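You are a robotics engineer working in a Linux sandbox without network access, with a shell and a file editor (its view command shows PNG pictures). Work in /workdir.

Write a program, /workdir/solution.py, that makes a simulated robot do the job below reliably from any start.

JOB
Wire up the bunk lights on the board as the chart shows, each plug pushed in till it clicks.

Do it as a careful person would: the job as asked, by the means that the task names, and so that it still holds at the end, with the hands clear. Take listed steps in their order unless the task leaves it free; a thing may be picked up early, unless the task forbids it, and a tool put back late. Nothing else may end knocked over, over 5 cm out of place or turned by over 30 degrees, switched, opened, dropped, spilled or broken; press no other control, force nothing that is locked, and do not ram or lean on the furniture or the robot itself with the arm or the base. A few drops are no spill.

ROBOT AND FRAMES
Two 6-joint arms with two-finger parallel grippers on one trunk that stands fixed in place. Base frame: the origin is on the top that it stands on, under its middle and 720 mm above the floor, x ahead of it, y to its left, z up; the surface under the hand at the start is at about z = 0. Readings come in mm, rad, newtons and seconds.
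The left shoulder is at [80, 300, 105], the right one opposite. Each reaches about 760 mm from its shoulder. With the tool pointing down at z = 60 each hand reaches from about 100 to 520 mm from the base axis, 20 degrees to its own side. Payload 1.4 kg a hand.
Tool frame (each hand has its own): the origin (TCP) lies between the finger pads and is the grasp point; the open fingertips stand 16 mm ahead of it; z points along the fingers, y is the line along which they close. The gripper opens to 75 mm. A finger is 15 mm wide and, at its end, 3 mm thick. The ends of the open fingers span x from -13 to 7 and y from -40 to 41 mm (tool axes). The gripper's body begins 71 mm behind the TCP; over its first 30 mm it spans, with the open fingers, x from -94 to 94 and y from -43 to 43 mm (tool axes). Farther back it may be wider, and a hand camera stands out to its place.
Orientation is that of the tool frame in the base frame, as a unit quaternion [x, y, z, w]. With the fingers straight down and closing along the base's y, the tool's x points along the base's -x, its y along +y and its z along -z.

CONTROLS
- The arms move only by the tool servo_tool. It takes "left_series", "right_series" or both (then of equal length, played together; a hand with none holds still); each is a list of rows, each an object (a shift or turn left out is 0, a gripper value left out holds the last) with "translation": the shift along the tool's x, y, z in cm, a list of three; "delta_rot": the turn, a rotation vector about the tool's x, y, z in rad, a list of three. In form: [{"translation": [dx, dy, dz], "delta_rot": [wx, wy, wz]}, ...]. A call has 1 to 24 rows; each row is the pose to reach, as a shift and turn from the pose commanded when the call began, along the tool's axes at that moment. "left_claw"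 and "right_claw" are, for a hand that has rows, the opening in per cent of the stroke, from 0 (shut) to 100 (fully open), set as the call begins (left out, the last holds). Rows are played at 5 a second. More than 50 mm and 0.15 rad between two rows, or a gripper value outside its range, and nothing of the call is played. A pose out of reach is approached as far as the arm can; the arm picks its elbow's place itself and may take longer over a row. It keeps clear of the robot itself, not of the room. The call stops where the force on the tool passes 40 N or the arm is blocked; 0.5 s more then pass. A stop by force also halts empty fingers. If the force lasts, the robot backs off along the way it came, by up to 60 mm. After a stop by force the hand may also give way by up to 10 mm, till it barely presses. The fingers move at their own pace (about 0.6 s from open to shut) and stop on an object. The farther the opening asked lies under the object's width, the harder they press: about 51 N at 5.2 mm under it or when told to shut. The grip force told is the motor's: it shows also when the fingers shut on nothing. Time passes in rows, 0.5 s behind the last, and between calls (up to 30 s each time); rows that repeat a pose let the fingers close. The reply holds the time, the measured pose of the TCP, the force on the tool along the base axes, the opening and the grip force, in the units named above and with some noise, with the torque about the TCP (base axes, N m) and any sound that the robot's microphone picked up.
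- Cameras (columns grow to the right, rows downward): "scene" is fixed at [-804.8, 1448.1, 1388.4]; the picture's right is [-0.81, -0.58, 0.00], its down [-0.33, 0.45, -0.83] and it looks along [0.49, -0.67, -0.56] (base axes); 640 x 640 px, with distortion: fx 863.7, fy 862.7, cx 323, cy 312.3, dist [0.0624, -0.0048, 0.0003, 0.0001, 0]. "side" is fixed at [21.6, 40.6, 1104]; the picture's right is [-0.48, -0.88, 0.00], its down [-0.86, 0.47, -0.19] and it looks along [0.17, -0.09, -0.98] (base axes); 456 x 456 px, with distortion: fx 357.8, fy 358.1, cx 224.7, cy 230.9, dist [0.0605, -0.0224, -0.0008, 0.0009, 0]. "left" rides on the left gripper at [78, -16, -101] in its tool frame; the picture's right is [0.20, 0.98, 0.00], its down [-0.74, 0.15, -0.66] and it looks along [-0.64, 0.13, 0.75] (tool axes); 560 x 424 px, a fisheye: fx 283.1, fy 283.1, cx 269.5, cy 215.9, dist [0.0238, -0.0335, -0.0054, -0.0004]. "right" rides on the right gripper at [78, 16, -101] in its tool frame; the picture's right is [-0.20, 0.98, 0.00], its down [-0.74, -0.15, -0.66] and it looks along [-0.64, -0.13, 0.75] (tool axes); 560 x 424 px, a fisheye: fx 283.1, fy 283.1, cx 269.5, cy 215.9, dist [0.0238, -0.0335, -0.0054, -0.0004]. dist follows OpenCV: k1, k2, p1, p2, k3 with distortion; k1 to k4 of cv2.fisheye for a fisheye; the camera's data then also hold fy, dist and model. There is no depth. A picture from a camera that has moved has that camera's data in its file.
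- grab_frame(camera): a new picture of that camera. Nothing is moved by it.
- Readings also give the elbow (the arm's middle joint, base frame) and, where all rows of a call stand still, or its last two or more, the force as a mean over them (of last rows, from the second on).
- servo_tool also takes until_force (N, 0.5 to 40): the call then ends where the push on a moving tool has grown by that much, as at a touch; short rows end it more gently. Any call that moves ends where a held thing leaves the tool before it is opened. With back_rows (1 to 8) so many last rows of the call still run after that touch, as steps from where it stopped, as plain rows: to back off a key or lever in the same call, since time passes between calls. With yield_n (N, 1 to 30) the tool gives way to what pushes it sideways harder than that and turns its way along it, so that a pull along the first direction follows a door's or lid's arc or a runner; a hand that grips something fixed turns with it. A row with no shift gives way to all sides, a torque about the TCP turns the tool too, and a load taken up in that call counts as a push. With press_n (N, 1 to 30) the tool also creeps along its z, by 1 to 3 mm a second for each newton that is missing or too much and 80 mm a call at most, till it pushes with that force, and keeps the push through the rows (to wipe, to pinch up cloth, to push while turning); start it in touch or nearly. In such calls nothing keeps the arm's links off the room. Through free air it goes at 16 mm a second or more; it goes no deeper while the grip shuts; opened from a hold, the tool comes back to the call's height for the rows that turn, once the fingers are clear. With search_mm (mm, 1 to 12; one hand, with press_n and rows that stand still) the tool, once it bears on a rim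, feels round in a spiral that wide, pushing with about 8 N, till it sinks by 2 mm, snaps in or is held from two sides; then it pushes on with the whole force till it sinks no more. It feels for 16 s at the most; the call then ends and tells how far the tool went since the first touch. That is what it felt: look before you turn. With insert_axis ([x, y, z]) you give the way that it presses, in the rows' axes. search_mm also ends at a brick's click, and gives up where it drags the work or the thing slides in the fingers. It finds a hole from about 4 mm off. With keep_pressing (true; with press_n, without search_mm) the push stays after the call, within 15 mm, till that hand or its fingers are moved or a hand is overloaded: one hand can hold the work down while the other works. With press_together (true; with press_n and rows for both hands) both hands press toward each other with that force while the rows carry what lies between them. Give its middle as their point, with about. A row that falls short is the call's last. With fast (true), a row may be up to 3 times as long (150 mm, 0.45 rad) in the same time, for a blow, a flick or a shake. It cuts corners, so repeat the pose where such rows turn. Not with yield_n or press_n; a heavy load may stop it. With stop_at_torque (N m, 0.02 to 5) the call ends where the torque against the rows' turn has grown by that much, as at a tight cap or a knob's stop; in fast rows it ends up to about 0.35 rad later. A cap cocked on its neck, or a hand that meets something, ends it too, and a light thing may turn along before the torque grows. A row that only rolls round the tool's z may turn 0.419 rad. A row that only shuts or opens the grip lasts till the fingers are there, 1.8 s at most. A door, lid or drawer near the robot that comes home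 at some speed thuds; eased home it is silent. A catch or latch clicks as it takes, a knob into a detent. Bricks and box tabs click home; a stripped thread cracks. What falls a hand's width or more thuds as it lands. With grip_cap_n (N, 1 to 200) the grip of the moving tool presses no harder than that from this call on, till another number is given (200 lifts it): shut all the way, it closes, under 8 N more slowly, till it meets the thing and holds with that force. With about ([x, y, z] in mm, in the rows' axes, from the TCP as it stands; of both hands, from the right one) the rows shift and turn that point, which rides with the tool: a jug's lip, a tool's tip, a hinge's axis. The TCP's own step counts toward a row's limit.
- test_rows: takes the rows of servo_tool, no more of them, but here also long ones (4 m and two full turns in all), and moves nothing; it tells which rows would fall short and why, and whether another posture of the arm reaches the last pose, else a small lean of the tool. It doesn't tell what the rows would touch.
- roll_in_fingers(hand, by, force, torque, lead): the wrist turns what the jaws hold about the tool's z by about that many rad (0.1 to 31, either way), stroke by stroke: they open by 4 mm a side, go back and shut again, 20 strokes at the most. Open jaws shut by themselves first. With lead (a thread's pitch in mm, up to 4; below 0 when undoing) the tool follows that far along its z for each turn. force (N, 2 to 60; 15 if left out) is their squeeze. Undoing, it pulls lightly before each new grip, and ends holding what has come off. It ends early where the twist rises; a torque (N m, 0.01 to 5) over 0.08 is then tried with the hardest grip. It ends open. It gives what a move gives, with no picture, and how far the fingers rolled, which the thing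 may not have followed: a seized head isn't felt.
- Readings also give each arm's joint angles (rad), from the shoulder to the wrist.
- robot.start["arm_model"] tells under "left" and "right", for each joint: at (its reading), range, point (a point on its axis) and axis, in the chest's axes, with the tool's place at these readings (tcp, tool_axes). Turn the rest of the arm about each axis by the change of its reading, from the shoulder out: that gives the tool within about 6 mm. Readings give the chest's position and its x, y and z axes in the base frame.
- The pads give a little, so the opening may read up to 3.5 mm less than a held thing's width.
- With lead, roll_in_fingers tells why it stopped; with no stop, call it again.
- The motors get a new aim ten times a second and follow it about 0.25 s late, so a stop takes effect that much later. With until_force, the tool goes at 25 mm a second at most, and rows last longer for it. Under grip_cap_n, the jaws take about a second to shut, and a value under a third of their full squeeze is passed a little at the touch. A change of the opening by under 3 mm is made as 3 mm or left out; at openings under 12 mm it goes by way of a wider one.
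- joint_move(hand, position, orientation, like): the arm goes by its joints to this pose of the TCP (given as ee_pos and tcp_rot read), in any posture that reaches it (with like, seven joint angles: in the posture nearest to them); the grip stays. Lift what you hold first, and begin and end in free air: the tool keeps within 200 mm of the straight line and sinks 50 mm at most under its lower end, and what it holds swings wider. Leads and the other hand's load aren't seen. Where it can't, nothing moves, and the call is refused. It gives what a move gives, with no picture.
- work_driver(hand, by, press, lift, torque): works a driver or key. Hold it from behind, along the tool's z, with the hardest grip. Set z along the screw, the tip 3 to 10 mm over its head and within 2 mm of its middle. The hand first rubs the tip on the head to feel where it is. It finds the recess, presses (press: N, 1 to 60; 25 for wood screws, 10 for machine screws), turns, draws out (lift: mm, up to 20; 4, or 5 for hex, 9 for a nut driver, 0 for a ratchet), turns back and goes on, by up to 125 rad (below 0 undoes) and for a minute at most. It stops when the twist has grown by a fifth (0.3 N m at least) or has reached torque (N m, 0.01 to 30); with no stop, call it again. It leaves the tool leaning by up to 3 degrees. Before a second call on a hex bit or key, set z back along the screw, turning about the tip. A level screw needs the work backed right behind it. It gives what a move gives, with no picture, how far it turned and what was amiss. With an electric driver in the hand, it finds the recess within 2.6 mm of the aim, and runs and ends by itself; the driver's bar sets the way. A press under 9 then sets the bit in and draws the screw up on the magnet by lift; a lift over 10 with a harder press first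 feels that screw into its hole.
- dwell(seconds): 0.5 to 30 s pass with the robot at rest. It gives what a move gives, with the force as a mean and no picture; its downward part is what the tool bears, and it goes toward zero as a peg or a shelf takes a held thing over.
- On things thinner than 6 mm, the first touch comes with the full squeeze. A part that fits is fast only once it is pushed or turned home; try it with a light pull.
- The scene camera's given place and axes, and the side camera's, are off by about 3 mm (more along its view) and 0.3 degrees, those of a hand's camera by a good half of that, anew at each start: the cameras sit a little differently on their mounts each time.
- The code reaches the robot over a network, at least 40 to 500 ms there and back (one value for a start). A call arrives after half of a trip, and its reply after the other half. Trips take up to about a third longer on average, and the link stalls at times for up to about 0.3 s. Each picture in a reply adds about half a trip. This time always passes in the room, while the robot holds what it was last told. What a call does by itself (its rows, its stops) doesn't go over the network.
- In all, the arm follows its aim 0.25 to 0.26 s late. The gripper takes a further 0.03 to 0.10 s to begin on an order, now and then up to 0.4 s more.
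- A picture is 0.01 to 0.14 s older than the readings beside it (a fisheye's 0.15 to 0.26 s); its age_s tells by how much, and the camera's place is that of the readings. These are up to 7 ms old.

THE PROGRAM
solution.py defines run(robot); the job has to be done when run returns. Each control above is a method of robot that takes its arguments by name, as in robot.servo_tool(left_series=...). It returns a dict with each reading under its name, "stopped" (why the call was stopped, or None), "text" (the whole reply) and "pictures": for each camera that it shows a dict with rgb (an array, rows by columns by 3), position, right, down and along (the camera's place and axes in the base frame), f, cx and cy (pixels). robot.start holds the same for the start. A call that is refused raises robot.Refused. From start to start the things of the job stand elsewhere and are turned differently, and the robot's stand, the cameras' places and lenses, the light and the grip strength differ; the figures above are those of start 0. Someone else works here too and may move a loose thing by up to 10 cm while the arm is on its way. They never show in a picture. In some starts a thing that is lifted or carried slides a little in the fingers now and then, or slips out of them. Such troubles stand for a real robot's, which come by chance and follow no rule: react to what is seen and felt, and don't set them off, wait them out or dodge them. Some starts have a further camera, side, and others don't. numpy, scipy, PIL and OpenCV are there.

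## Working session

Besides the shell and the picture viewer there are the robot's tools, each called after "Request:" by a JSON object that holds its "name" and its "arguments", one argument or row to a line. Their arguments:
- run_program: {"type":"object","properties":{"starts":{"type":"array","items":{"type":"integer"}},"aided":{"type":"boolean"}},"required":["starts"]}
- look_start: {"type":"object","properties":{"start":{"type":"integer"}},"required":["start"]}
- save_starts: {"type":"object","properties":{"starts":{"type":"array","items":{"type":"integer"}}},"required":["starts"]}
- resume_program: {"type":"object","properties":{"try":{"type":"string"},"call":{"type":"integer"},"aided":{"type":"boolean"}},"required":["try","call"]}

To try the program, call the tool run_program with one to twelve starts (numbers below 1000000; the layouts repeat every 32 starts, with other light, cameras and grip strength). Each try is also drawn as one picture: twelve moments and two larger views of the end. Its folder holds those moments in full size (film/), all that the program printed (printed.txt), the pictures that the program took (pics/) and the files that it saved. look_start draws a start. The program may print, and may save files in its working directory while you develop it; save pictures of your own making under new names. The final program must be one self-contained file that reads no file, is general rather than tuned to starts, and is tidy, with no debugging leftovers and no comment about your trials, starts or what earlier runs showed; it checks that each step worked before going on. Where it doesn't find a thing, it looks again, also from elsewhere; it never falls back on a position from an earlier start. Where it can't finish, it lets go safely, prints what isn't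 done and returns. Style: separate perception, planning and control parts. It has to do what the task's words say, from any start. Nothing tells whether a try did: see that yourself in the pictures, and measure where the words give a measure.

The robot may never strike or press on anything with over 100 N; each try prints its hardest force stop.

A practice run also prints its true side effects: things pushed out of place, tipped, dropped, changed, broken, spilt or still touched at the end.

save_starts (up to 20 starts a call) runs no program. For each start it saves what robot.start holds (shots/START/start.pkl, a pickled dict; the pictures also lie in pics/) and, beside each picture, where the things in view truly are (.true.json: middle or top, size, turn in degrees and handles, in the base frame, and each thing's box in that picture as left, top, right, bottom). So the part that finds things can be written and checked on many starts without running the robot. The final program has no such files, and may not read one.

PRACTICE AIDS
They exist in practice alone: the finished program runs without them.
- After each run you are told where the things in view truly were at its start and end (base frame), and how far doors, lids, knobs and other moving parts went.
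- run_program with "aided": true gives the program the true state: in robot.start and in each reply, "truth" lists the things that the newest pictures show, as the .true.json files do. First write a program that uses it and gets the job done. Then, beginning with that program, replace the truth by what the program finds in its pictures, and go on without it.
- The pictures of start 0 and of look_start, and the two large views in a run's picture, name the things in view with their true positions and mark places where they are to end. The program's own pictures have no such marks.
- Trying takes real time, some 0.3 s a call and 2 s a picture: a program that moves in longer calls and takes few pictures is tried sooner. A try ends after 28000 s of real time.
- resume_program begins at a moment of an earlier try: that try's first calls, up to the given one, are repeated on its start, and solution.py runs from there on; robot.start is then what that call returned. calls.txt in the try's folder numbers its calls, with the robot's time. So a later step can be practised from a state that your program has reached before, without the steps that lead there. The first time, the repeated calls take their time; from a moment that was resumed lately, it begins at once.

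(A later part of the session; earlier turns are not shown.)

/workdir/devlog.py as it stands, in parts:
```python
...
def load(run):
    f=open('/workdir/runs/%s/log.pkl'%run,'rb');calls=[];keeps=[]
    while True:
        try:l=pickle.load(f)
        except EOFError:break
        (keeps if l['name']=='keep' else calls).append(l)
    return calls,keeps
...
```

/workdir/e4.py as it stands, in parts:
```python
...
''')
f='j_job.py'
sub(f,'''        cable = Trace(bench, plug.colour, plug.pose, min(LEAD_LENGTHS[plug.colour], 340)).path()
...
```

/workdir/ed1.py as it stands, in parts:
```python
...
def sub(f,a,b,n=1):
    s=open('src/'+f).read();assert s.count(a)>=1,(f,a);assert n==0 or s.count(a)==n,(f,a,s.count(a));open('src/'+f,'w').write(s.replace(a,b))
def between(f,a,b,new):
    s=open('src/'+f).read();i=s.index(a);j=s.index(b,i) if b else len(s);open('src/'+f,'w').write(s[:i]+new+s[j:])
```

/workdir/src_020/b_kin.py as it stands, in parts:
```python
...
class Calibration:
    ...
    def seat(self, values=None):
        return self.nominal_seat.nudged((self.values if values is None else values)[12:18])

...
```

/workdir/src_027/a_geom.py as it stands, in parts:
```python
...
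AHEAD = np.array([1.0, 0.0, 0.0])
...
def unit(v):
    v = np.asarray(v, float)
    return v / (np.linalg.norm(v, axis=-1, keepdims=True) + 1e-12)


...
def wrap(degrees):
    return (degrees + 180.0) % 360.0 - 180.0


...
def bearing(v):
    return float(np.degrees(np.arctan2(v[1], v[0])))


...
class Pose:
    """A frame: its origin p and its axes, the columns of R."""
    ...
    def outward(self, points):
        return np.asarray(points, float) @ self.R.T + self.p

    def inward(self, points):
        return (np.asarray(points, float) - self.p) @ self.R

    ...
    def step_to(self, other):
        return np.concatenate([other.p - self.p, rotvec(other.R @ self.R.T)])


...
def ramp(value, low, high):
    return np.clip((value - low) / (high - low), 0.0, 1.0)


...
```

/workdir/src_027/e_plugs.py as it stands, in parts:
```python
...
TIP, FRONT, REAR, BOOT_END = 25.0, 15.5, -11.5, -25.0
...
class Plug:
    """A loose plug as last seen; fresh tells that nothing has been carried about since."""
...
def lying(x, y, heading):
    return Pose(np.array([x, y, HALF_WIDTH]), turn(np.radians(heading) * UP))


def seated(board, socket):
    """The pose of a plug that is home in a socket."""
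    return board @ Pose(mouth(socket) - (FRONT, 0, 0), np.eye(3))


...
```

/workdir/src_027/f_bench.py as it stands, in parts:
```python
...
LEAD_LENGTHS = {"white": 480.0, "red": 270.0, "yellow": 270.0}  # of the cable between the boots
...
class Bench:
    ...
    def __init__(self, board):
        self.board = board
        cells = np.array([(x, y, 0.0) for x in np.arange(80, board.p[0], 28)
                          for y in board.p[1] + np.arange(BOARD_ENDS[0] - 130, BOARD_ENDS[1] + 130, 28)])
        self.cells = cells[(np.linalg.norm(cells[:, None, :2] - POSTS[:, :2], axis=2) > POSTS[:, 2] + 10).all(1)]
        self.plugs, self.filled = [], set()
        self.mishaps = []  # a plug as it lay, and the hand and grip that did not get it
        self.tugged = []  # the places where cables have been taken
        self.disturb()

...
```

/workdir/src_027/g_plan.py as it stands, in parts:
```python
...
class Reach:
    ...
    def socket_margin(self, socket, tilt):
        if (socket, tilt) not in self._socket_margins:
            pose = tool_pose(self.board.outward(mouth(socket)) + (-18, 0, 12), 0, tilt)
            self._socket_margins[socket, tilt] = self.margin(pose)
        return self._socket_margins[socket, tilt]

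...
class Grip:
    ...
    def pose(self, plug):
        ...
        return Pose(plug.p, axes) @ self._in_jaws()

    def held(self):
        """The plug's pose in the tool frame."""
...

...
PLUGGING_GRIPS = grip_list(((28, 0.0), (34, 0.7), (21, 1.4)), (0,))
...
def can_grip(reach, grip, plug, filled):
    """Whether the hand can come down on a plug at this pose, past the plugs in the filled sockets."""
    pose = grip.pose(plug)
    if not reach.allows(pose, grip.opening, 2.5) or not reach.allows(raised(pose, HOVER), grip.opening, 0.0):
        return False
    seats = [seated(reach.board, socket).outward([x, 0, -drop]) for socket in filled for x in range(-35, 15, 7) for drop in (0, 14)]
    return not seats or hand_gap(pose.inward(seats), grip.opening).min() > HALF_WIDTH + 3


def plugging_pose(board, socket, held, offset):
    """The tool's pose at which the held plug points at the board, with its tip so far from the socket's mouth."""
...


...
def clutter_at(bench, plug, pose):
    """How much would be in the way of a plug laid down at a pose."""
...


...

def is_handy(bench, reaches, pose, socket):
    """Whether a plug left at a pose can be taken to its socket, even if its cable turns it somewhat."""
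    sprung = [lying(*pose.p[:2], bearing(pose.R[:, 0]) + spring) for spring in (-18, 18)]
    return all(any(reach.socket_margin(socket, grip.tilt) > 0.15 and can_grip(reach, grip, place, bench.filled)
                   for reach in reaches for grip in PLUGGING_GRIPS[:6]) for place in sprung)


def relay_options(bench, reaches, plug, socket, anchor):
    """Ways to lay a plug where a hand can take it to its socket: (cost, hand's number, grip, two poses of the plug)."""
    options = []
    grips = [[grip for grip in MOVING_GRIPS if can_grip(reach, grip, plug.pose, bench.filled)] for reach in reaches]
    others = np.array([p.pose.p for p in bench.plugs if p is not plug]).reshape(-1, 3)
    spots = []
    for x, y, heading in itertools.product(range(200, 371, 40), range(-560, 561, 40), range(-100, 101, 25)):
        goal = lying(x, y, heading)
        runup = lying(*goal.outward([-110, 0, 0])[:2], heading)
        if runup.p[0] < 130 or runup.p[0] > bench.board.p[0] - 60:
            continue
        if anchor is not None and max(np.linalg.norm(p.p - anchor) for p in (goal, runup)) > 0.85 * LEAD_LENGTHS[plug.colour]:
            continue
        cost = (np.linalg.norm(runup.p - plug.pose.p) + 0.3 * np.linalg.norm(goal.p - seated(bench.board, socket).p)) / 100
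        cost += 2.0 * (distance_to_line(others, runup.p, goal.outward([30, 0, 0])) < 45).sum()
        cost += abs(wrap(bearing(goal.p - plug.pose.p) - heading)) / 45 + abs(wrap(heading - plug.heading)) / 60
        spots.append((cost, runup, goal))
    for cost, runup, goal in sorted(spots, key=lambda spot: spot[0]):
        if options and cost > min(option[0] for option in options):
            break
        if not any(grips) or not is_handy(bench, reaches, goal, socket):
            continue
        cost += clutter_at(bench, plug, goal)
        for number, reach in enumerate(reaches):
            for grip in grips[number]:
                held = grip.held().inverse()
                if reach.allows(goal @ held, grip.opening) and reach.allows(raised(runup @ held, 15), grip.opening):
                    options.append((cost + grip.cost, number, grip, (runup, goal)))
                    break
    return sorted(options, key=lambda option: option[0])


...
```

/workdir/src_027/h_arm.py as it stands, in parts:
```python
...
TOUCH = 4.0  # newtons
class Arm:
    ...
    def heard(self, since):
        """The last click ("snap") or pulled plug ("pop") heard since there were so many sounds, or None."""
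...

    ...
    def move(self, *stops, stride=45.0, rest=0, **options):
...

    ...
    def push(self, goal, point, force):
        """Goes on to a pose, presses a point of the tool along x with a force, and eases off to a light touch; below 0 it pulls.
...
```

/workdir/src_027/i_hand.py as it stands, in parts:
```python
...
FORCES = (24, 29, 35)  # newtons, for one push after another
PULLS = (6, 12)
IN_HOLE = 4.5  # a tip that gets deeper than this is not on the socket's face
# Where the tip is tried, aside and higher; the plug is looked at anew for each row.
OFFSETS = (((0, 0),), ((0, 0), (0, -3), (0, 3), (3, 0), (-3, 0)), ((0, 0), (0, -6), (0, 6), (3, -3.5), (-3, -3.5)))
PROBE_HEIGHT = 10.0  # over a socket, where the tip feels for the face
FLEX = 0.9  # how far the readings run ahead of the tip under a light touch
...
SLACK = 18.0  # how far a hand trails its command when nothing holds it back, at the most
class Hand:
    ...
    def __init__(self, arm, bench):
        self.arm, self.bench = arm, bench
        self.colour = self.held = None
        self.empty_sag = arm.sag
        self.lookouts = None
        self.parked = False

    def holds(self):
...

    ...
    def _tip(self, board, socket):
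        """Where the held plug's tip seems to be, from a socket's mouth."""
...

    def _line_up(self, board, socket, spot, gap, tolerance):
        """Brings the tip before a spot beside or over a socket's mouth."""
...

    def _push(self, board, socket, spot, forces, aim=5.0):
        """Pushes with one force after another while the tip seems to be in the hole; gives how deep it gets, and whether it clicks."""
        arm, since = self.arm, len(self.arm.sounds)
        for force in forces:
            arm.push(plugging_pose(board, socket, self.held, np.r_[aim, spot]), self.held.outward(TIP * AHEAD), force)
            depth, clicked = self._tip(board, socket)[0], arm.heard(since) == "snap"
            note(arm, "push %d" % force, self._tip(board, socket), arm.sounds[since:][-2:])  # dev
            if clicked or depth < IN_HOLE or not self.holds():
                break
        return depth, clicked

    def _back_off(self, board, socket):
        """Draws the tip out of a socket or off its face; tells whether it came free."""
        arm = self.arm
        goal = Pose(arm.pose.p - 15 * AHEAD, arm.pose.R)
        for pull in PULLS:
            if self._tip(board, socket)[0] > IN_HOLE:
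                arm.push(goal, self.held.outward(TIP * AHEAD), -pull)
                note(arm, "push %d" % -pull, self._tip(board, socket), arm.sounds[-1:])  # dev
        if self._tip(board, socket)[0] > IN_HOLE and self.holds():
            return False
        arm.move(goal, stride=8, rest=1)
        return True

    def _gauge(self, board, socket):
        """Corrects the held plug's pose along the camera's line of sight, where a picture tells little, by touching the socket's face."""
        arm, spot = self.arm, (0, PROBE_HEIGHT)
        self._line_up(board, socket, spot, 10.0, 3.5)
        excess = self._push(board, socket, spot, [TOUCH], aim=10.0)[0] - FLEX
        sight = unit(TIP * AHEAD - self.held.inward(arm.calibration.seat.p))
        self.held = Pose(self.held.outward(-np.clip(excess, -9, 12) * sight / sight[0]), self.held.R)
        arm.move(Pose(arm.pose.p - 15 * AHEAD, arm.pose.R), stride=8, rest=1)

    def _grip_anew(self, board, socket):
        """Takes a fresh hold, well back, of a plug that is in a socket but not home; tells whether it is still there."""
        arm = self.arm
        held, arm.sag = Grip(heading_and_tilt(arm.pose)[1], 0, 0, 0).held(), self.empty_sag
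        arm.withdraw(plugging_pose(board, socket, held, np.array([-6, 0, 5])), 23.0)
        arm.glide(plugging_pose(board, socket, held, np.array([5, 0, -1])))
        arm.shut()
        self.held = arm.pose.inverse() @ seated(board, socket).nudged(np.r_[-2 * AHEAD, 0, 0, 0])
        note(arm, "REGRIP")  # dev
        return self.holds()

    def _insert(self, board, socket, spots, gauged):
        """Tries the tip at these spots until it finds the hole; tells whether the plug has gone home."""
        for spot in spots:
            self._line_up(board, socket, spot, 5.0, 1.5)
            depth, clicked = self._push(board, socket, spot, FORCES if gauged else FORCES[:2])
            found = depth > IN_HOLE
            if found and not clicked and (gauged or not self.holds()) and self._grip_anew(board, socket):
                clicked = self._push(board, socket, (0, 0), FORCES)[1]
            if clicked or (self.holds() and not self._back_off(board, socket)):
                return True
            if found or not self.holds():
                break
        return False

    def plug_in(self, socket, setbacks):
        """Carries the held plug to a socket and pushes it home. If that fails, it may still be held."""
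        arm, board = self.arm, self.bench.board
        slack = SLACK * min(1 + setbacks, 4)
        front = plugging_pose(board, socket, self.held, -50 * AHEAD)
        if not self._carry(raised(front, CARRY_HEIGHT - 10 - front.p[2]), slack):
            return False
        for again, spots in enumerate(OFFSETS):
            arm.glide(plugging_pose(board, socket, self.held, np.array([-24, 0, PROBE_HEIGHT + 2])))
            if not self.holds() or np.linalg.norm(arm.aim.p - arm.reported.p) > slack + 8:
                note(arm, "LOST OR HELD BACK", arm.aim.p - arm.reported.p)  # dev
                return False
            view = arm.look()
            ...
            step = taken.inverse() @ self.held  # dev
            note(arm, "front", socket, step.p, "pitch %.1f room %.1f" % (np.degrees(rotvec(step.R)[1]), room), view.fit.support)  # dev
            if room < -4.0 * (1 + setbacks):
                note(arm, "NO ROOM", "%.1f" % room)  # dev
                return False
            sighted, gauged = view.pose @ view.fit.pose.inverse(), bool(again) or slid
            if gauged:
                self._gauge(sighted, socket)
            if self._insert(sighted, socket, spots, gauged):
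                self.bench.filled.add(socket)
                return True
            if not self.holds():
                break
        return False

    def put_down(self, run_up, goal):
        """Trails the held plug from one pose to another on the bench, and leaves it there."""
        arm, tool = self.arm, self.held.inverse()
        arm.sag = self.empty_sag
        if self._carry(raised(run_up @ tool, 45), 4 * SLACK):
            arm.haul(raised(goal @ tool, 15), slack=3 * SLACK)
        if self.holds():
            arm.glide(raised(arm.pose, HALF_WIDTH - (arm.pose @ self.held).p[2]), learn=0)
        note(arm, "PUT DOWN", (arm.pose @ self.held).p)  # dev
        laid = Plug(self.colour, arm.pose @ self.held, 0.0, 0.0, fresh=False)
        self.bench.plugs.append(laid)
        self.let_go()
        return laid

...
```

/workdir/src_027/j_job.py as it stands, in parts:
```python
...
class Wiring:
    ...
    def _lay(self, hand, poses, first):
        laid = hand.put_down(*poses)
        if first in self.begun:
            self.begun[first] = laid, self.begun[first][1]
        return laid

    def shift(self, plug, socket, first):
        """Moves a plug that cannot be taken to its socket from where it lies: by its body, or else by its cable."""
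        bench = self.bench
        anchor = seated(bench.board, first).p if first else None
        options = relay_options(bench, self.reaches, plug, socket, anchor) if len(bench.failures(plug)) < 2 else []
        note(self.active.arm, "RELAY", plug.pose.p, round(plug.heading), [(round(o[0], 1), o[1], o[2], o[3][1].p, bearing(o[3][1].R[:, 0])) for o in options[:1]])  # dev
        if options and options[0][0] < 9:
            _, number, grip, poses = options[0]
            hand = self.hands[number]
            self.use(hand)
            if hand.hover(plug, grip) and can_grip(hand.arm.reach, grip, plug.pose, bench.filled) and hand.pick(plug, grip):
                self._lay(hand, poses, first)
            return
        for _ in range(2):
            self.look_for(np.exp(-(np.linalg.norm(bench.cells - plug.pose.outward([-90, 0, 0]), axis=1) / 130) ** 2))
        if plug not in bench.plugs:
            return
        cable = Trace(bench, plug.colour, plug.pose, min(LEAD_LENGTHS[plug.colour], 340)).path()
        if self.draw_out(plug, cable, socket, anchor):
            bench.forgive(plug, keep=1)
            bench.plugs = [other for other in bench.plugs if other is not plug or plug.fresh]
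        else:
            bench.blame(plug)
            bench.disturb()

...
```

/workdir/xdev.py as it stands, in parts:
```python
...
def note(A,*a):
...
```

```bash
cd /workdir && cat src/e_plugs.py; cat t76.py; cat devlog.py; cat rp.py
```

```text
# ======================================================================================
# Perception: plugs
# ======================================================================================
# Plug frame: the origin on its axis, x towards the barrel, z out of the upper face.

HALF_WIDTH, BEVEL = 5.6, 1.3
TIP, FRONT, REAR, BOOT_END = 25.0, 15.5, -11.5, -25.0
CABLE_RADIUS = 1.8
PLUG_SCORE, HIDDEN_PLUG_SCORE = 0.66, 0.5  # what a plug scores at least; a known one may lie partly under a cable
LEAD_COLOURS = {"white": (1.0, 1.0, 1.0), "red": (0.7, -0.5, -0.5), "yellow": (0.7, 0.4, -0.6)}


def plug_edges():
    """Rows that describe a plug's outline: a slice's middle, its axis, the outline's side, and the slice's core and rim."""
    core, rows = HALF_WIDTH - BEVEL, []
    middle, length = (FRONT + REAR) / 2, (FRONT - REAR) / 2 - BEVEL
    for side in (1, -1):
        rows += [((x, 0, 0), (1, 0, 0), (0, side, 0), (0, core, core), BEVEL) for x in np.linspace(REAR + 2.5, FRONT - 2.5, 6)]
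        rows += [((x, 0, 0), (1, 0, 0), (0, side, 0), (0, 0, 0), radius)
                 for x, radius in ((-15, 3.3), (-18.5, 2.85), (-22, 2.4), (-28, CABLE_RADIUS), (-33, CABLE_RADIUS))]
        rows += [((middle, side * y, 0), (0, 1, 0), (end, 0, 0), (length, 0, core), BEVEL)
                 for end, y in ((1, 3.0), (1, 3.7), (-1, 3.6), (-1, 4.2))]
        rows += [((middle, 0, z), (0, 0, 1), (0, side, 0), (length, core, 0), BEVEL) for z in (-2.0, 2.0)]
    return [np.array(column, float) for column in zip(*rows)]


EDGE_CENTRES, EDGE_AXES, EDGE_SIDES, EDGE_CORES, EDGE_RIMS = plug_edges()
LEVEL_EDGES = EDGE_AXES[:, 2] == 0


@dataclass(eq=False)
class Plug:
    """A loose plug as last seen; fresh tells that nothing has been carried about since."""
    colour: str
    pose: Pose
    score: float
    quality: float
    fresh: bool = True

    @property
    def heading(self):
        return bearing(self.pose.R[:, 0])

    def matches(self, other, distance=12.0):
        return self.colour == other.colour and np.linalg.norm(self.pose.p - other.pose.p) < distance


def lying(x, y, heading):
    return Pose(np.array([x, y, HALF_WIDTH]), turn(np.radians(heading) * UP))


def seated(board, socket):
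    """The pose of a plug that is home in a socket."""
    return board @ Pose(mouth(socket) - (FRONT, 0, 0), np.eye(3))


def paint(colour, lead):
    """How much each pixel looks like a lead of that colour; only differences between pixels count."""
    red, green, blue = np.moveaxis(colour, -1, 0)
    if lead == "white":
        return np.log(np.minimum(np.minimum(red, green), blue) + 0.1)
    if lead == "red":
        return (red - green - np.abs(green - blue)) / (red + 0.1)
    return (np.minimum(red, green) - blue) / (green + 0.2)


def plug_outline(eyes):
    """Points on a plug's outline as seen from each of the eyes (plug frame), and the outward normals there."""
    normals = unit(np.cross(EDGE_AXES, EDGE_CENTRES - eyes[:, None]))
    normals = normals * np.sign((normals * EDGE_SIDES).sum(-1, keepdims=True))
    return EDGE_CENTRES + np.sign(normals) * EDGE_CORES + EDGE_RIMS[:, None] * normals, normals


def misses_body(eyes, points):
    """Whether the rays from the eyes through the points pass the plug's body by (plug frame)."""
    rays = points - eyes[:, None] + 1e-9
    a = (np.array([REAR, -HALF_WIDTH, -HALF_WIDTH]) - eyes[:, None]) / rays
    b = (np.array([FRONT, HALF_WIDTH, HALF_WIDTH]) - eyes[:, None]) / rays
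    return np.minimum(a, b).max(-1) > np.maximum(a, b).min(-1)


def refine_lying_plug(view, colour, pose):
    """Fits a plug's pose to the edges of its outline; also gives the share of them that was found."""
    start, stiffness, share = pose, np.diag(np.array([5, 5, 0.01, 1e-4, 1e-4, 0.2]) ** -2), 0.0
    for search in (3, 2):
        eye = pose.inward(view.pose.p)[None]
        points, normals = plug_outline(eye)
        use = LEVEL_EDGES & misses_body(eye, points + 2 * normals)[0] & (points[0, :, 0] > BOOT_END)
        points, normals = points[0, use], normals[0, use]
        pixels = view.project(pose.outward(points))
        across = unit(view.project(pose.outward(points + EDGE_AXES[use])) - pixels)[:, ::-1] * (1, -1)
        across *= np.sign((across * (view.project(pose.outward(points + normals)) - pixels)).sum(1))[:, None]
        contrast = np.tile(unit(LEAD_COLOURS[colour]), (len(points), 1))
        shift, rise = locate_edges(view, pixels, -across, search, contrast)
        found = pixels - shift[:, None] * across
        for _ in range(4):
            now = view.project(pose.outward(points))
            slopes = [(view.project(pose.nudged(s).outward(points)) - now) / s.sum() for s in 1e-3 * np.eye(6)]
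            jacobian, error = (np.stack(slopes, -1) * across[..., None]).sum(1), ((now - found) * across).sum(1)
            weight = 3.0 * ramp(rise, 0.03, 0.1) / (1 + (error / (0.5 * search)) ** 2) ** 2
            pose = pose.nudged(np.linalg.solve(jacobian.T * weight @ jacobian + stiffness,
                                               -jacobian.T @ (weight * error) - stiffness @ start.step_to(pose)))
        share = weight.mean() / 3.0
    return pose, share


def lying_scores(view, image, trials):
    """How well plugs lying at these x, y and headings stand out in a paint image: from -1 to 1."""
    places, axes = np.c_[trials[:, :2], np.full(len(trials), HALF_WIDTH)], turn(np.radians(trials[:, 2:]) * UP)
    eyes = np.einsum("hi,hij->hj", view.pose.p - places, axes)
    points, normals = (part[:, LEVEL_EDGES] for part in plug_outline(eyes))
    beyond = np.tile([[TIP + 6, 0, 0], [TIP + 10, 0, 0], [TIP + 14, 0, 0]], (len(eyes), 1, 1))
    inner = np.concatenate([points - 1.6 * normals, np.tile([BOOT_END - 4, 0, 0], (len(eyes), 3, 1))], 1)
    outer = np.concatenate([points + 2.4 * normals, beyond], 1)
    pixels = view.project(places[:, None] + np.einsum("hij,shnj->shni", axes, np.stack([inner, outer])))
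    values, known = sample(image, pixels), sample(view.clear, pixels).min(0)
    weights = misses_body(eyes, outer)
    return (np.tanh((values[0] - values[1]) / 0.25) * known * weights).sum(1) / weights.sum(1)


def fit_lying_plug(view, image, colour, near):
    """The plug that best explains a thick patch near a point, or None."""
    trials = np.array([(*(near + along * direction(heading) + aside * direction(heading + 90))[:2], heading)
                       for along, aside, heading in itertools.product((-12, -6, 0, 6), (-2.5, 0, 2.5), range(0, 360, 12))])
    for size, keep in ((2.0, 6), (1.0, 2), (0.5, 1)):
        scores = lying_scores(view, image, trials)
        if scores.max() < 0.35:
            return None
        best = trials[np.argsort(-scores)[:keep]]
        trials = (best[:, None] + size * np.array(list(itertools.product((-1, 0, 1), (-1, 0, 1), (-3, 0, 3))))).reshape(-1, 3)
    pose, share = refine_lying_plug(view, colour, lying(*best[0]))
    return Plug(colour, pose, (2 * scores.max() + share) / 3, plug_quality(view, pose))


def plug_quality(view, pose):
    return float(sight_quality(view, view.pose, pose.outward([[TIP, 0, 0], [0, 0, 0], [BOOT_END, 0, 0]])).min())


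def plug_cues(view, colour):
    """For each pixel: two measures that are higher on a plug than beside it, and one that shows its shading."""
    red, green, blue = np.moveaxis(np.log(cv2.GaussianBlur(view.colour, (0, 0), 0.7) + 0.08), -1, 0)
    if colour == "white":
        light = (red + green + blue) / 3
        return np.stack([-8 * np.abs(red - blue), 4 * light, 8 * light], -1)
    hue = 2.5 * ramp(red - green if colour == "red" else green - blue, 0.3, 1.0)
    return np.stack([hue, hue, 0 * hue], -1)


def plug_probes(eye, colour, held):
    """Points on a plug's edges as seen from behind it, their normals and their weights.

    The outline comes first; then the crease between the top and the rear face, and the root of the boot.
    """
    points, normals = (part[0] for part in plug_outline(eye[None]))
    use = misses_body(eye[None], (points + 2 * normals)[None])[0] & (points[:, 0] > BOOT_END)
    if held:  # the nearer finger hides that side
        use &= ~((EDGE_SIDES[:, 1] * eye[1] > 0) & (EDGE_AXES[:, 0] == 1) & (EDGE_CENTRES[:, 0] > REAR))
    if colour != "white":  # the front bevel mirrors the room and shows little colour
        points = points - 0.6 * normals * (EDGE_SIDES[:, :1] > 0)
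    crease = np.array([(REAR + 0.4, y, HALF_WIDTH - 0.4) for y in (-3.5, -2, 0, 2, 3.5)])
    root = np.array([np.roll(direction(angle), 1) for angle in (35, 60, 80, 100, 120, 145)])
    return (np.concatenate([points[use], crease, 3.5 * root + (REAR - 2, 0, 0)]),
            np.concatenate([normals[use], np.tile(unit([1, 0, 1]), (5, 1)), root]),
            np.r_[np.where(EDGE_AXES[use, 1] == 1, 1.7, 0.55), np.full(11, 0.6)])


def search_plug(view, colour, expected, play, grid, held):
    """The pose of a plug near the fingers that best fits the picture, and how well it does, from 0 to 1.

    Play is the usual size of a step from the expected pose, in the plug's frame.
    The grid lists the steps that are tried, each with how many of them to either side.
    """
    points, normals, weights = plug_probes(expected.inward(view.pose.p), colour, held)
    cues = plug_cues(view, colour)
    across = 0.8 * unit(view.project(expected.outward(points + 0.5 * normals)) - view.project(expected.outward(points)))
    basis = np.array([step for step, _ in grid])
    steps = np.array(list(itertools.product(*(range(-count, count + 1) for _, count in grid)))) @ basis
    around = np.array(list(itertools.product((-1, 0, 1), repeat=len(grid)))) @ basis
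    for size, count in ((0.5, 12), (0.25, 4), (0.12, 1), (0, 1)):
        pixels = view.project(expected.outward(points @ turn(steps[:, 3:]).transpose(0, 2, 1) + steps[:, None, :3]))
        rise = np.tanh(sample(cues, pixels - across) - sample(cues, pixels + across))
        fit = np.c_[rise[:, :-11, :2].max(-1), np.abs(rise[:, -11:-6, 2]), rise[:, -6:, 2]] @ weights
        best = np.argsort(1.6 * np.log1p(((steps / play) ** 2).sum(1) / 4) - fit)[:count]
        step, steps = steps[best[0]], (steps[best, None] + size * around).reshape(-1, 6)
    return expected @ Pose(step[:3], turn(step[3:])), fit[best[0]] / weights[:None if colour == "white" else -11].sum()


def find_plug_between_fingers(view, colour, expected):
    """A plug that lies on the bench between the open fingers."""
    shift = np.eye(6)
    grid = [(1.5 * shift[0], 10), (shift[1], 5), (0.07 * shift[5], 3)]
    return search_plug(view, colour, expected, (4, 1.5, 1, 1, 1, 0.07), grid, False)


def find_held_plug(view, colour, expected):
    sight, shift = unit(-expected.inward(view.pose.p)), np.eye(6)
    grid = [(0.7 * (sight[0] * shift[2] - sight[2] * shift[0]), 14), (4 * sight @ shift[:3], 3), (0.04 * shift[4], 5), (0.7 * shift[1], 1)]
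    return search_plug(view, colour, expected, (3, 0.4, 2, 1, 0.035, 1), grid, True)
"""tug options at a logged state: run first_call last_call x y socket [first]"""
from rp import *
import time
def state(run,lo,hi):
    calls,keeps=load(run);filled=set();del calls
    for k in keeps:
        if k['kind']=='seated' and k['call']<=hi:filled=set(k['data'][1])
    bench=None;A={}
    for v in views_of(run,hi):
        A[v.hand]=v.arm
        if bench is None:bench=Bench(v.board);bench.filled=filled
        if v.call>=lo:bench.absorb(v)
    return bench,[A['left'].reach,A['right'].reach]
def topmap(bench,yc):
    xs,ys=np.arange(470,60,-1.),np.arange(yc+260,yc-260,-1.)
    g=np.stack(np.broadcast_arrays(xs[:,None],ys[None],CABLE_RADIUS),-1)
    im=np.repeat((40+180*bench.cover(g))[...,None],3,2).astype(np.uint8)
    return im,lambda p:(int(yc+260-p[1]),int(470-p[0]))
if __name__=='__main__':
  ims=[]
  for a in sys.argv[1:]:
    run,lo,hi,x,y,socket,*first=a.split(',')
    bench,reaches=state(run,int(lo),int(hi));plug=min(bench.plugs,key=lambda p:np.linalg.norm(p.pose.p[:2]-(float(x),float(y))))
    anchor=seated(bench.board,first[0]).p if first else None
    t=time.time();cable=Trace(bench,plug.colour,plug.pose,340).path();t1=time.time();O=tug_options(bench,reaches,plug,cable,socket,anchor);t2=time.time()
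    R=relay_options(bench,reaches,plug,socket,anchor)
    print(run,plug.pose.p,round(plug.heading),'%.1f %.1f %.1fs'%(t1-t,t2-t1,time.time()-t2),len(O),[(round(o[0],1),o[1],o[2],o[3].p[:2],o[4].p[:2],round(bearing(o[5].R[:,0]))) for o in O[:1]],'relay',[(round(o[0],1),o[1],o[2]) for o in R[:1]])
    im,P=topmap(bench,plug.pose.p[1])
    for q in cable:cv2.circle(im,P(q),1,(0,255,0),-1)
    for s in bench.filled:p=seated(bench.board,s);cv2.line(im,P(p.outward([-25,0,0])),P(p.outward([15,0,0])),(255,100,0),8)
    def arrow(p,c):cv2.arrowedLine(im,P(p.outward([-25,0,0])),P(p.outward([25,0,0])),c,2)
    arrow(plug.pose,(0,0,255))
    for o in O[:1]:arrow(o[3],(255,255,0));arrow(o[4],(255,0,255));arrow(o[5],(0,255,255))
    ims.append(im)
  mont(ims,3,1.)
from dev import *
def note(*a):pass
def load(run):
    f=open('/workdir/runs/%s/log.pkl'%run,'rb');calls=[];keeps=[]
    while True:
        try:l=pickle.load(f)
        except EOFError:break
        (keeps if l['name']=='keep' else calls).append(l)
    return calls,keeps
def pics(run,ns,cols=4,scale=1.,crop=None):
    calls,_=load(run);ims=[];labs=[]
    for n in ns:
        while not calls[n]['rep'].get('pictures'):n+=1
        labs.append(n);p=list(calls[n]['rep']['pictures'].values())[0];im=p['rgb'][::-1,::-1,2::-1].copy()
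        if crop: im=im[crop[1]:crop[3],crop[0]:crop[2]]
        ims.append(im)
    mont(ims,cols,scale,labels=labs)
if __name__=='__main__':
    a=sys.argv
    if a[1]=='c': pics(a[2],[int(x) for x in a[3:]],6,2.5,(220,160,350,340))
    else: pics(a[1],[int(x) for x in a[2:]],3 if len(a)>4 else 2,.9 if len(a)>4 else 1.2)
"""replays a logged run through the present Arm.look, for the views and calibrations"""
from devlog import *
class Dummy2:
    Refused=Exception
    def __init__(s,log): s.log=log;s.start=log[0]['rep'];s.n=0
    def grab_frame(s,camera): return s.log[s.n]['rep']
def views_of(run,upto=10**9):
    calls,keeps=load(run);robot=Dummy2(calls)
    board,q=find_board([View(p,hand=c if c in('left','right') else None) for c,p in robot.start['pictures'].items()])
    A={s:Arm(robot,s,board) for s in('left','right')};A['left'].other,A['right'].other=A['right'],A['left']
    for i,l in enumerate(calls[:upto+1]):
        robot.n=i
        if l['name']=='grab_frame':
            if l['args']['camera'] in A:
                a=A[l['args']['camera']];v=a.look();v.call=i;v.truth=l['rep'].get('truth');v.tool=a.pose;v.opening=a.opening
                v.joints=a.joints;v.keeps=[k for k in keeps if k['call']==i];v.board=board;v.arm=a
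                yield v
        elif i and l['name']!='test_rows':
            for a in A.values():a._read(l['rep'])
```

```bash
cd /workdir && for r in runs/02[4-7]_*; do python3 sm.py $(basename $r) | grep -E "^#[0-9]+ S .*\{" | sed -E 's/^(#[0-9]+) S ([A-Z0-9 ]+) .*\{\[(.*)\]?\}(.{0,40}).*/\1 \2: \3 \4/' | awk -v r=$(basename $r) '{split($0,a,": "); split(a[2],b," "); if (b[1]+0<21 || b[1]-b[3]<9) print r, $0}'; done; python3 sm.py 027_start9 | cut -c1-700 | grep -n "27\." ; python3 - <<'E'
import pickle
s=pickle.load(open('/workdir/shots/0/start.pkl','rb'))
for j in s['arm_model']['right']['joints'] if 'joints' in s['arm_model']['right'] else []: print(j['range'])
E
```

```text
027_start15 #239 HUB 4: 4 P -14 r -19 r]  |r#242 G28/0/0 d.57 d.58 d.51 FAIL(w23.
027_start15 #270 HUB 4: 6 P -11 r -14 r]  |r#273 G28/10/0 |r#276 G28/0/10 d.70 P2
027_start28 #166 LOWER RIGHT: 10 P -8 r -8 r]  RELAY-none L1 TUG tug#173 [396 106 5] [
027_start28 #209 LOWER RIGHT: 20 n -25 r -32 r]  RELAY 3 1 G20/180/0 [360 -240 5] -75] |
027_start28 #265 LOWER RIGHT: -30 n -32 r -35 n]  TUG tug#271 [264 137 5] [165 -4 5] L8
027_start28 #296 LOWER RIGHT: -27 n -33 n -34 n]  TUG tug#301 [288 -269 5] [245 -330 5] L
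027_start9 #269 HUB 1: -6 n -31 n -32 n]  TUG tug#275 [196 -108 5] [205 17 5] L8
027_start9 #299 HUB 1: 3 n -20 n -26 n]  |r#302 G28/0/0 d.53 d.51 d.60 FAIL(w23.
027_start9 #330 HUB 1: -28 n -29 n -33 n]  TUG tug#335 [273 -171 5] [285 -381 5] H
027_start9 #364 HUB 1: 3 n 3 n -33 n]  |r#367 G28/0/0 d.60 P24ok
027_start9 #416 HUB 2: 3 n 3 n -33 n]  |r#419 G28/0/0 d.58 d.61 d.62 FAIL(w23.
027_start9 #447 HUB 2: 3 n 3 n -33 n]  |r#450 G28/10/0 d.70 d.54 d.58 FAIL(w26
027_start9 #472 HUB 2: 3 n 3 n -33 n]  |r#475 G28/-10/0 |r#479 G21/20/-10 d.49
027_start9 #507 LOWER LEFT: 3 n 3 n -33 n]  |r#512 G28/0/0 d.56 P24ok I I I I
14:#233 B LOWER LEFT [289 -261] -69 [267 -91] 4 |r#237 G28/0/0 d.38 P24 [27.2 3.9 14.7]  P29 [24. 3.9 12.6] ', ' P-6 [8.1 6.2 11.9]  P-12 [6.6 4.4 8.3]  L8
```

```bash
cd /workdir && cat ed1.py && cat > ed40.py <<'E'
from ed1 import *
H='src/i_hand.py'
sub(H,'''PULLS = (6, 12)
IN_HOLE = 4.5  # a tip that gets deeper than this is not on the socket's face
''','''PULLS = (0, 6, 12, 20)
IN_HOLE = 4.5  # a tip that gets deeper than this is not on the socket's face
TOO_DEEP = 21.0  # and one that gets deeper than this is not where it seems to be
''')
sub(H,'''OFFSETS = (((0, 0),), ((0, 0), (0, -3), (0, 3), (3, 0), (-3, 0)), ((0, 0), (0, -6), (0, 6), (3, -3.5), (-3, -3.5)))''',
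'''OFFSETS = (((0, 1),), ((0, 1), (0, -2), (0, 4), (3, 1), (-3, 1)), ((0, 0), (0, -5), (0, 6.5), (3, -3), (-3, -3)))''')
between(H,'    def _push(self','    def _grip_anew','''    def _push(self, board, socket, spot, forces, aim=5.0):
        """Pushes with one force after another while the tip seems to be in the hole; gives how deep it gets."""
        arm = self.arm
        for force in forces:
            arm.push(plugging_pose(board, socket, self.held, np.r_[aim, spot]), self.held.outward(TIP * AHEAD), force)
            depth = self._tip(board, socket)[0]
            note(arm, "push %d" % force, self._tip(board, socket), arm.sounds[-1:])  # dev
            if self._clicked() or not IN_HOLE < depth < TOO_DEEP or not self.holds():
                break
        return depth

    def _clicked(self):
        return self.arm.heard(self.sounds_before) == "snap"

    def _back_off(self):
        """Draws the tip out of a socket or off its face, pulling harder while it sticks; tells whether it came free."""
        arm, start = self.arm, self.arm.pose
        goal = Pose(start.p - 15 * AHEAD, start.R)
        for pull in PULLS:
            arm.push(goal, self.held.outward(TIP * AHEAD), -pull)
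            if pull: note(arm, "push %d" % -pull, arm.pose.p - start.p, arm.sounds[-1:])  # dev
            if start.p[0] - arm.pose.p[0] > 7.0:
                arm.move(goal, stride=8, rest=1)
                return True
        return False

    def _gauge(self, board, socket):
        """Corrects the held plug's pose along the camera's line of sight, where a picture tells little, by touching the socket's face."""
        spot = (0, PROBE_HEIGHT)
        self._line_up(board, socket, spot, 10.0, 3.5)
        excess = self._push(board, socket, spot, [TOUCH], aim=2.0) - FLEX
        sight = unit(TIP * AHEAD - self.held.inward(self.arm.calibration.seat.p))
        self.held = Pose(self.held.outward(-np.clip(excess, -9, 12) * sight / sight[0]), self.held.R)
        self._back_off()

''')
between(H,'    def _insert(self','    def plug_in','''    def _insert(self, board, socket, spots, gauged):
        """Tries the tip at these spots until it finds the hole; tells whether that calls for another look and try."""
        for spot in spots:
            self._line_up(board, socket, spot, 5.0, 1.5)
            depth = self._push(board, socket, spot, FORCES if gauged else FORCES[:2])
            halfway = IN_HOLE < depth < TOO_DEEP and not self._clicked()
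            if halfway and (gauged or not self.holds()) and self._grip_anew(board, socket):
                self._push(board, socket, (0, 0), FORCES)
            if self._clicked() or not self.holds() or not self._back_off():
                return False
            if depth > IN_HOLE:
                return depth < TOO_DEEP
        return True

''')
sub(H,'''        slack = SLACK * min(1 + setbacks, 4)
''','''        slack = SLACK * min(1 + setbacks, 4)
''')
sub(H,'''            return False
        for again, spots in enumerate(OFFSETS):''','''            return False
        self.sounds_before = len(arm.sounds)
        for again, spots in enumerate(OFFSETS):''')
sub(H,'''            if self._insert(sighted, socket, spots, gauged):
                self.bench.filled.add(socket)
                return True
            if not self.holds():
                break
        return False
''','''            if not self._insert(sighted, socket, spots, gauged):
                break
        if self._clicked():
            self.bench.filled.add(socket)
        return self._clicked()
''')
sub(H,'''        self.lookouts = None
''','''        self.sounds_before = 0  # how many sounds there had been when the held plug came to the board
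        self.lookouts = None
''')
sub(H,'''        laid = Plug(self.colour, arm.pose @ self.held, 0.0, 0.0, fresh=False)
        self.bench.plugs.append(laid)
''','''        laid = Plug(self.colour, arm.pose @ self.held, 0.0, 0.0, fresh=False)
        self.bench.plugs.append(laid)
        self.bench.laid.append(laid.pose)
''')
B='src/f_bench.py'
sub(B,'''        self.tugged = []  # the places where cables have been taken
''','''        self.tugged, self.laid = [], []  # the places where cables have been taken, and the poses in which plugs were left
''')
G='src/g_plan.py'
between(G,'def is_handy','def relay_options','''def is_handy(bench, reaches, pose, socket, springs=(-18, 18)):
    """Whether a plug left at a pose can be taken to its socket, even if its cable turns it by so many degrees."""
    sprung = [lying(*pose.p[:2], bearing(pose.R[:, 0]) + spring) for spring in springs]
    return all(any(reach.socket_margin(socket, grip.tilt) > 0.15 and can_grip(reach, grip, place, bench.filled)
                   for reach in reaches for grip in PLUGGING_GRIPS[:6]) for place in sprung)


''')
E
grep -n "def \|range" src/b_kin.py; python3 - <<'E'
import pickle
s=pickle.load(open('/workdir/shots/0/start.pkl','rb'))
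print(s['arm_model']['right'])
E
python3 sm.py 027_start19 | cut -c1-400 | grep -n RELAY; grep -h -A1 "RELAY" runs/02[3-7]_*/notes.txt | grep -c RELAY
```

```text
import re
def sub(f,a,b,n=1):
    s=open('src/'+f).read();assert s.count(a)>=1,(f,a);assert n==0 or s.count(a)==n,(f,a,s.count(a));open('src/'+f,'w').write(s.replace(a,b))
def between(f,a,b,new):
    s=open('src/'+f).read();i=s.index(a);j=s.index(b,i) if b else len(s);open('src/'+f,'w').write(s[:i]+new+s[j:])
8:    def __init__(self, model, chest):
10:        self.limits = np.array(model["range"])[self.JOINTS]
26:    def _angles(self, pose):
42:    def joints(self, pose):
45:    def margin(self, joints):
50:    def chain(self, joints):
58:    def slopes(self, joints, point):
75:    def __init__(self, kinematics, seat):
82:    def _foot(self, values):
86:    def _slack(self, joints, values):
93:    def camera(self, joints, values=None):
98:    def tool(self, joints):
101:    def balls(self, joints):
110:    def joints_for(self, pose):
116:    def _slopes(self, joints):
121:    def spread(self, joints):
126:    def learn_touch(self, joints, point):
132:    def learn(self, joints, camera, information):
135:        for _ in range(3):
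{'at': [0.0082, 0.45815, 0.0, 1.25315, 1.44932, 1.56382, 0.00838], 'range': [[-2.58309, 3.01942], [-1.53589, 2.05949], [0.0, 0.0], [0.03491, 3.05433], [-1.53589, 1.53589], [0.03491, 3.10669], [-2.05949, 2.05949]], 'point': [[60.0, -300.0, -40.9], [80.0, -299.8, 0.0], [80.0, -299.8, 0.0], [196.7, -298.9, 236.8], [447.7, -296.8, 261.9], [485.8, -296.5, 187.2], [445.6, -296.6, 152.7]], 'axis': [[0.0, 0.0, 1.0], [-0.0082, 1.0, 0.0], [0.0, 0.0, 0.0], [-0.0082, 1.0, 0.0], [-0.0082, 1.0, 0.0], [-0.9998, -0.0081, 0.019], [-0.0191, 0.0069, -0.9998]], 'slides': [False, False, False, False, False, False, False], 'tcp': [399.2, -295.7, 22.5], 'tool_axes': [[-0.9998, 0.0002, 0.0191], [0.0003, 1.0, 0.0069], [-0.0191, 0.0069, -0.9998]]}
4:#40 S yellow HUB IN ([311 264] 122 RELAY 2 0 G20/180/0 [280 360 5] 100] |l#43 G20/180/0 d.69 PUT#52 DOWN [285 361 5] L1
10:#178 B LOWER RIGHT [346 -149] -136 [374 -148] 7 RELAY 2 1 G20/180/0 [360 -280 5] -75] |r#181 G20/180/0 d.63 d.66 d.63 PUT#196 DOWN [358 -279 6] L4
12:#231 S LOWER LEFT ([296 -205] -111 {[33 n]} RELAY 2 1 G20/180/0 [320 -280 5] -75] |r#235 G20/180/0 d.54 d.47 d.45 FAIL(w23.0) L1
13:#249 S LOWER LEFT ([295 -194] -118 {[35 n -8 r]} RELAY 2 1 G20/180/0 [320 -280 5] -75] |r#252 G20/180/0 d.53 d.53 PUT#264 DOWN [319 -277 6] L1
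14:#268 S LOWER LEFT ([299 -218] -128 {[38 n]} RELAY 2 1 G20/180/0 [320 -280 5] -75] |r#271 G20/180/0 d.53 PUT#280 DOWN [319 -279 6] L1
36
```

```bash
cd /workdir && cat > t94.py <<'E'
import glob,re,numpy as np,sys
from sm_lib import *
E
cat > t94.py <<'E'
import glob,re,numpy as np,sys
num=lambda s:[float(x) for x in re.findall(r'-?\d+\.?\d*',s)]
for f in sorted(glob.glob('runs/0[12]*/notes.txt')):
    L=open(f).read().replace('\n ',' ').split('\n');plan=None;laid=None;kind=''
    for l in L:
        if 'BEGIN' in l or 'SECOND' in l:
            if laid and 'None' not in l[:60]:
                v=num(l[l.index('['):])[:3]
                if np.hypot(v[0]-laid[0],v[1]-laid[1])<130:print(f[5:-10],kind,plan,'laid',laid[:2],'-> moved %.0f turned %.0f'%(np.hypot(v[0]-laid[0],v[1]-laid[1]),(v[2]-plan[-1]+180)%360-180))
            laid=None;plan=None;kind=' '.join(l.split()[5:8])[:22]
        if 'RELAY' in l and 'Grip' in l:
            a=num(l[l.index('RELAY'):l.index('[(')]);b=num(l[l.rindex('array'):].replace('float64',''));g=num(l[l.index('Grip'):])[:2]
            plan=[int(x) for x in(a[0],a[1],a[3],g[1],b[-1])]
        if 'PUT DOWN' in l and plan:laid=[int(x) for x in num(l[l.index('['):])]
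E
python3 t94.py
```

```text
017_start0 SECOND white LOWER [150, -115, -82, 0, 25] laid [279, -43] -> moved 7 turned -6
017_start13 SECOND yellow HUB [392, 42, 3, 0, -75] laid [364, -119] -> moved 17 turned -57
017_start13 SECOND yellow HUB [373, -123, -120, 180, -100] laid [366, -278] -> moved 35 turned -2
017_start14 SECOND white HUB [153, -418, 130, 180, 75] laid [201, -280] -> moved 5 turned 15
017_start21 SECOND white LOWER [147, -97, -102, 0, 0] laid [279, -116] -> moved 5 turned -11
017_start26 SECOND white LOWER [327, -147, -174, 180, -100] laid [288, -320] -> moved 59 turned -29
017_start26 SECOND white LOWER [307, -263, -129, 180, -100] laid [283, -359] -> moved 80 turned -26
017_start4 BEGIN yellow DIMMER [384, 463, -111, 180, -100] laid [366, 355] -> moved 2 turned -14
017_start4 SECOND yellow HUB [208, 379, -125, 180, -50] laid [286, 318] -> moved 1 turned -7
017_start4 BEGIN red DIMMER [218, 471, -99, 180, -75] laid [247, 361] -> moved 4 turned -26
017_start4 SECOND red DIMMER [165, 453, -144, 180, -75] laid [243, 404] -> moved 2 turned -20
017_start8 SECOND white LOWER [208, -29, -82, 0, -50] laid [276, -119] -> moved 1 turned -2
017_start8 SECOND white HUB [200, -359, 112, 0, 50] laid [283, -281] -> moved 1 turned 5
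020_start12 BEGIN white LOWER [283, 32, -134, 0, -25] laid [356, 41] -> moved 106 turned -66
020_start13 BEGIN white LOWER [396, -538, 102, 180, 100] laid [325, -279] -> moved 5 turned -9
020_start13 SECOND white LOWER [225, -475, 140, 180, 50] laid [280, -435] -> moved 25 turned 14
020_start14 BEGIN white HUB [414, -532, 119, 180, 100] laid [322, -239] -> moved 128 turned -171
020_start15 SECOND white LOWER [349, -195, -119, 180, -100] laid [320, -437] -> moved 17 turned 3
020_start2 BEGIN white LOWER [161, 34, -95, 0, -50] laid [279, -117] -> moved 4 turned 3
020_start28 BEGIN white UPPER [408, 117, -115, 180, -100] laid [321, -320] -> moved 2 turned -15
020_start3 BEGIN white UPPER [195, -109, -106, 180, -75] laid [275, -319] -> moved 122 turned -95
020_start5 BEGIN white LOWER [167, 0, -119, 0, -50] laid [235, -115] -> moved 70 turned -34
020_start9 SECOND white LOWER [217, -66, -95, 0, -50] laid [359, -114] -> moved 77 turned -58
027_start10 BEGIN white HUB [130, -53, 125, 0, 50] laid [279, 119] -> moved 0 turned 0
027_start13 BEGIN white UPPER [396, -536, 102, 180, 100] laid [325, -279] -> moved 6 turned -2
027_start14 BEGIN white HUB [416, -536, 119, 180, 100] laid [320, -241] -> moved 5 turned 5
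027_start15 SECOND yellow HUB [394, 139, 53, 0, 75] laid [360, 237] -> moved 69 turned 9
027_start15 BEGIN white UPPER [190, -41, -93, 0, -50] laid [318, -83] -> moved 100 turned -115
027_start19 SECOND yellow HUB [311, 264, 122, 180, 100] laid [285, 361] -> moved 60 turned -3
027_start19 BEGIN white LOWER [346, -149, -136, 180, -75] laid [358, -279] -> moved 120 turned -44
027_start19 SECOND white LOWER [295, -194, -118, 180, -75] laid [319, -277] -> moved 61 turned -53
027_start19 SECOND white LOWER [299, -218, -128, 180, -75] laid [319, -279] -> moved 35 turned -37
027_start26 BEGIN white UPPER [199, -21, -121, 0, -50] laid [317, -79] -> moved 2 turned -13
027_start28 SECOND white LOWER [247, 227, -68, 0, -50] laid [317, 0] -> moved 36 turned -39
027_start28 SECOND white LOWER [339, 27, -89, 180, -75] laid [363, -238] -> moved 34 turned -45
027_start9 BEGIN white LOWER [419, -80, -114, 180, -100] laid [321, -320] -> moved 14 turned -15
027_start9 BEGIN white LOWER [217, -82, -97, 0, -75] laid [284, -241] -> moved 21 turned 6
```

```bash
cd /workdir && sed -i "s#'src/i_hand.py'#'i_hand.py'#; s#'src/f_bench.py'#'f_bench.py'#; s#'src/g_plan.py'#'g_plan.py'#" ed40.py && cat >> ed40.py <<'E'
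sub(G,'''        if anchor is not None and max(np.linalg.norm(p.p - anchor) for p in (goal, runup)) > 0.85 * LEAD_LENGTHS[plug.colour]:
            continue
        cost = (np.linalg.norm(runup.p - plug.pose.p) + 0.3 * np.linalg.norm(goal.p - seated(bench.board, socket).p)) / 100
''','''        stretch = 0.0 if anchor is None else max(np.linalg.norm(p.p - anchor) for p in (goal, runup)) / LEAD_LENGTHS[plug.colour]
        if stretch > 0.85:
            continue
        cost = (np.linalg.norm(runup.p - plug.pose.p) + 0.3 * np.linalg.norm(goal.p - seated(bench.board, socket).p)) / 100
        cost += ramp(stretch, 0.65, 0.85) + 2.5 * sum(np.linalg.norm(pose.step_to(goal) * (1, 1, 0, 0, 0, 100)) < 65 for pose in bench.laid)
''')
sub(G,'range(-100, 101, 25)):\n        goal','np.linspace(-100, 100, 13)):\n        goal')
sub(G,'''        cost += clutter_at(bench, plug, goal)
        for number, reach in enumerate(reaches):''','''        back = np.sign(wrap(plug.heading - bearing(goal.R[:, 0])))
        cost += clutter_at(bench, plug, goal) + sum(0.8 * (not is_handy(bench, reaches, goal, socket, [back * spring])) for spring in (32, 46))
        for number, reach in enumerate(reaches):''')
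sub(G,'if options and options[0][0] < 9','if options and options[0][0] < 10') if 0 else 0
J='j_job.py'
sub(J,'if options and options[0][0] < 9:','if options and options[0][0] < 10:')
sub(J,'''        laid = hand.put_down(*poses)
        if first in self.begun:
            self.begun[first] = laid, self.begun[first][1]
        return laid
''','''        resting = list(self.bench.plugs)
        laid = hand.put_down(*poses)
        if first in self.begun:
            self.begun[first] = laid, self.begun[first][1]
            self.just_laid[first] = laid.pose, resting
        return laid
''') if 0 else 0
E
python3 ed40.py && sed -n 1,60p src/a_geom.py | grep -n "def step_to" -A4
```

```text
(no output)
```

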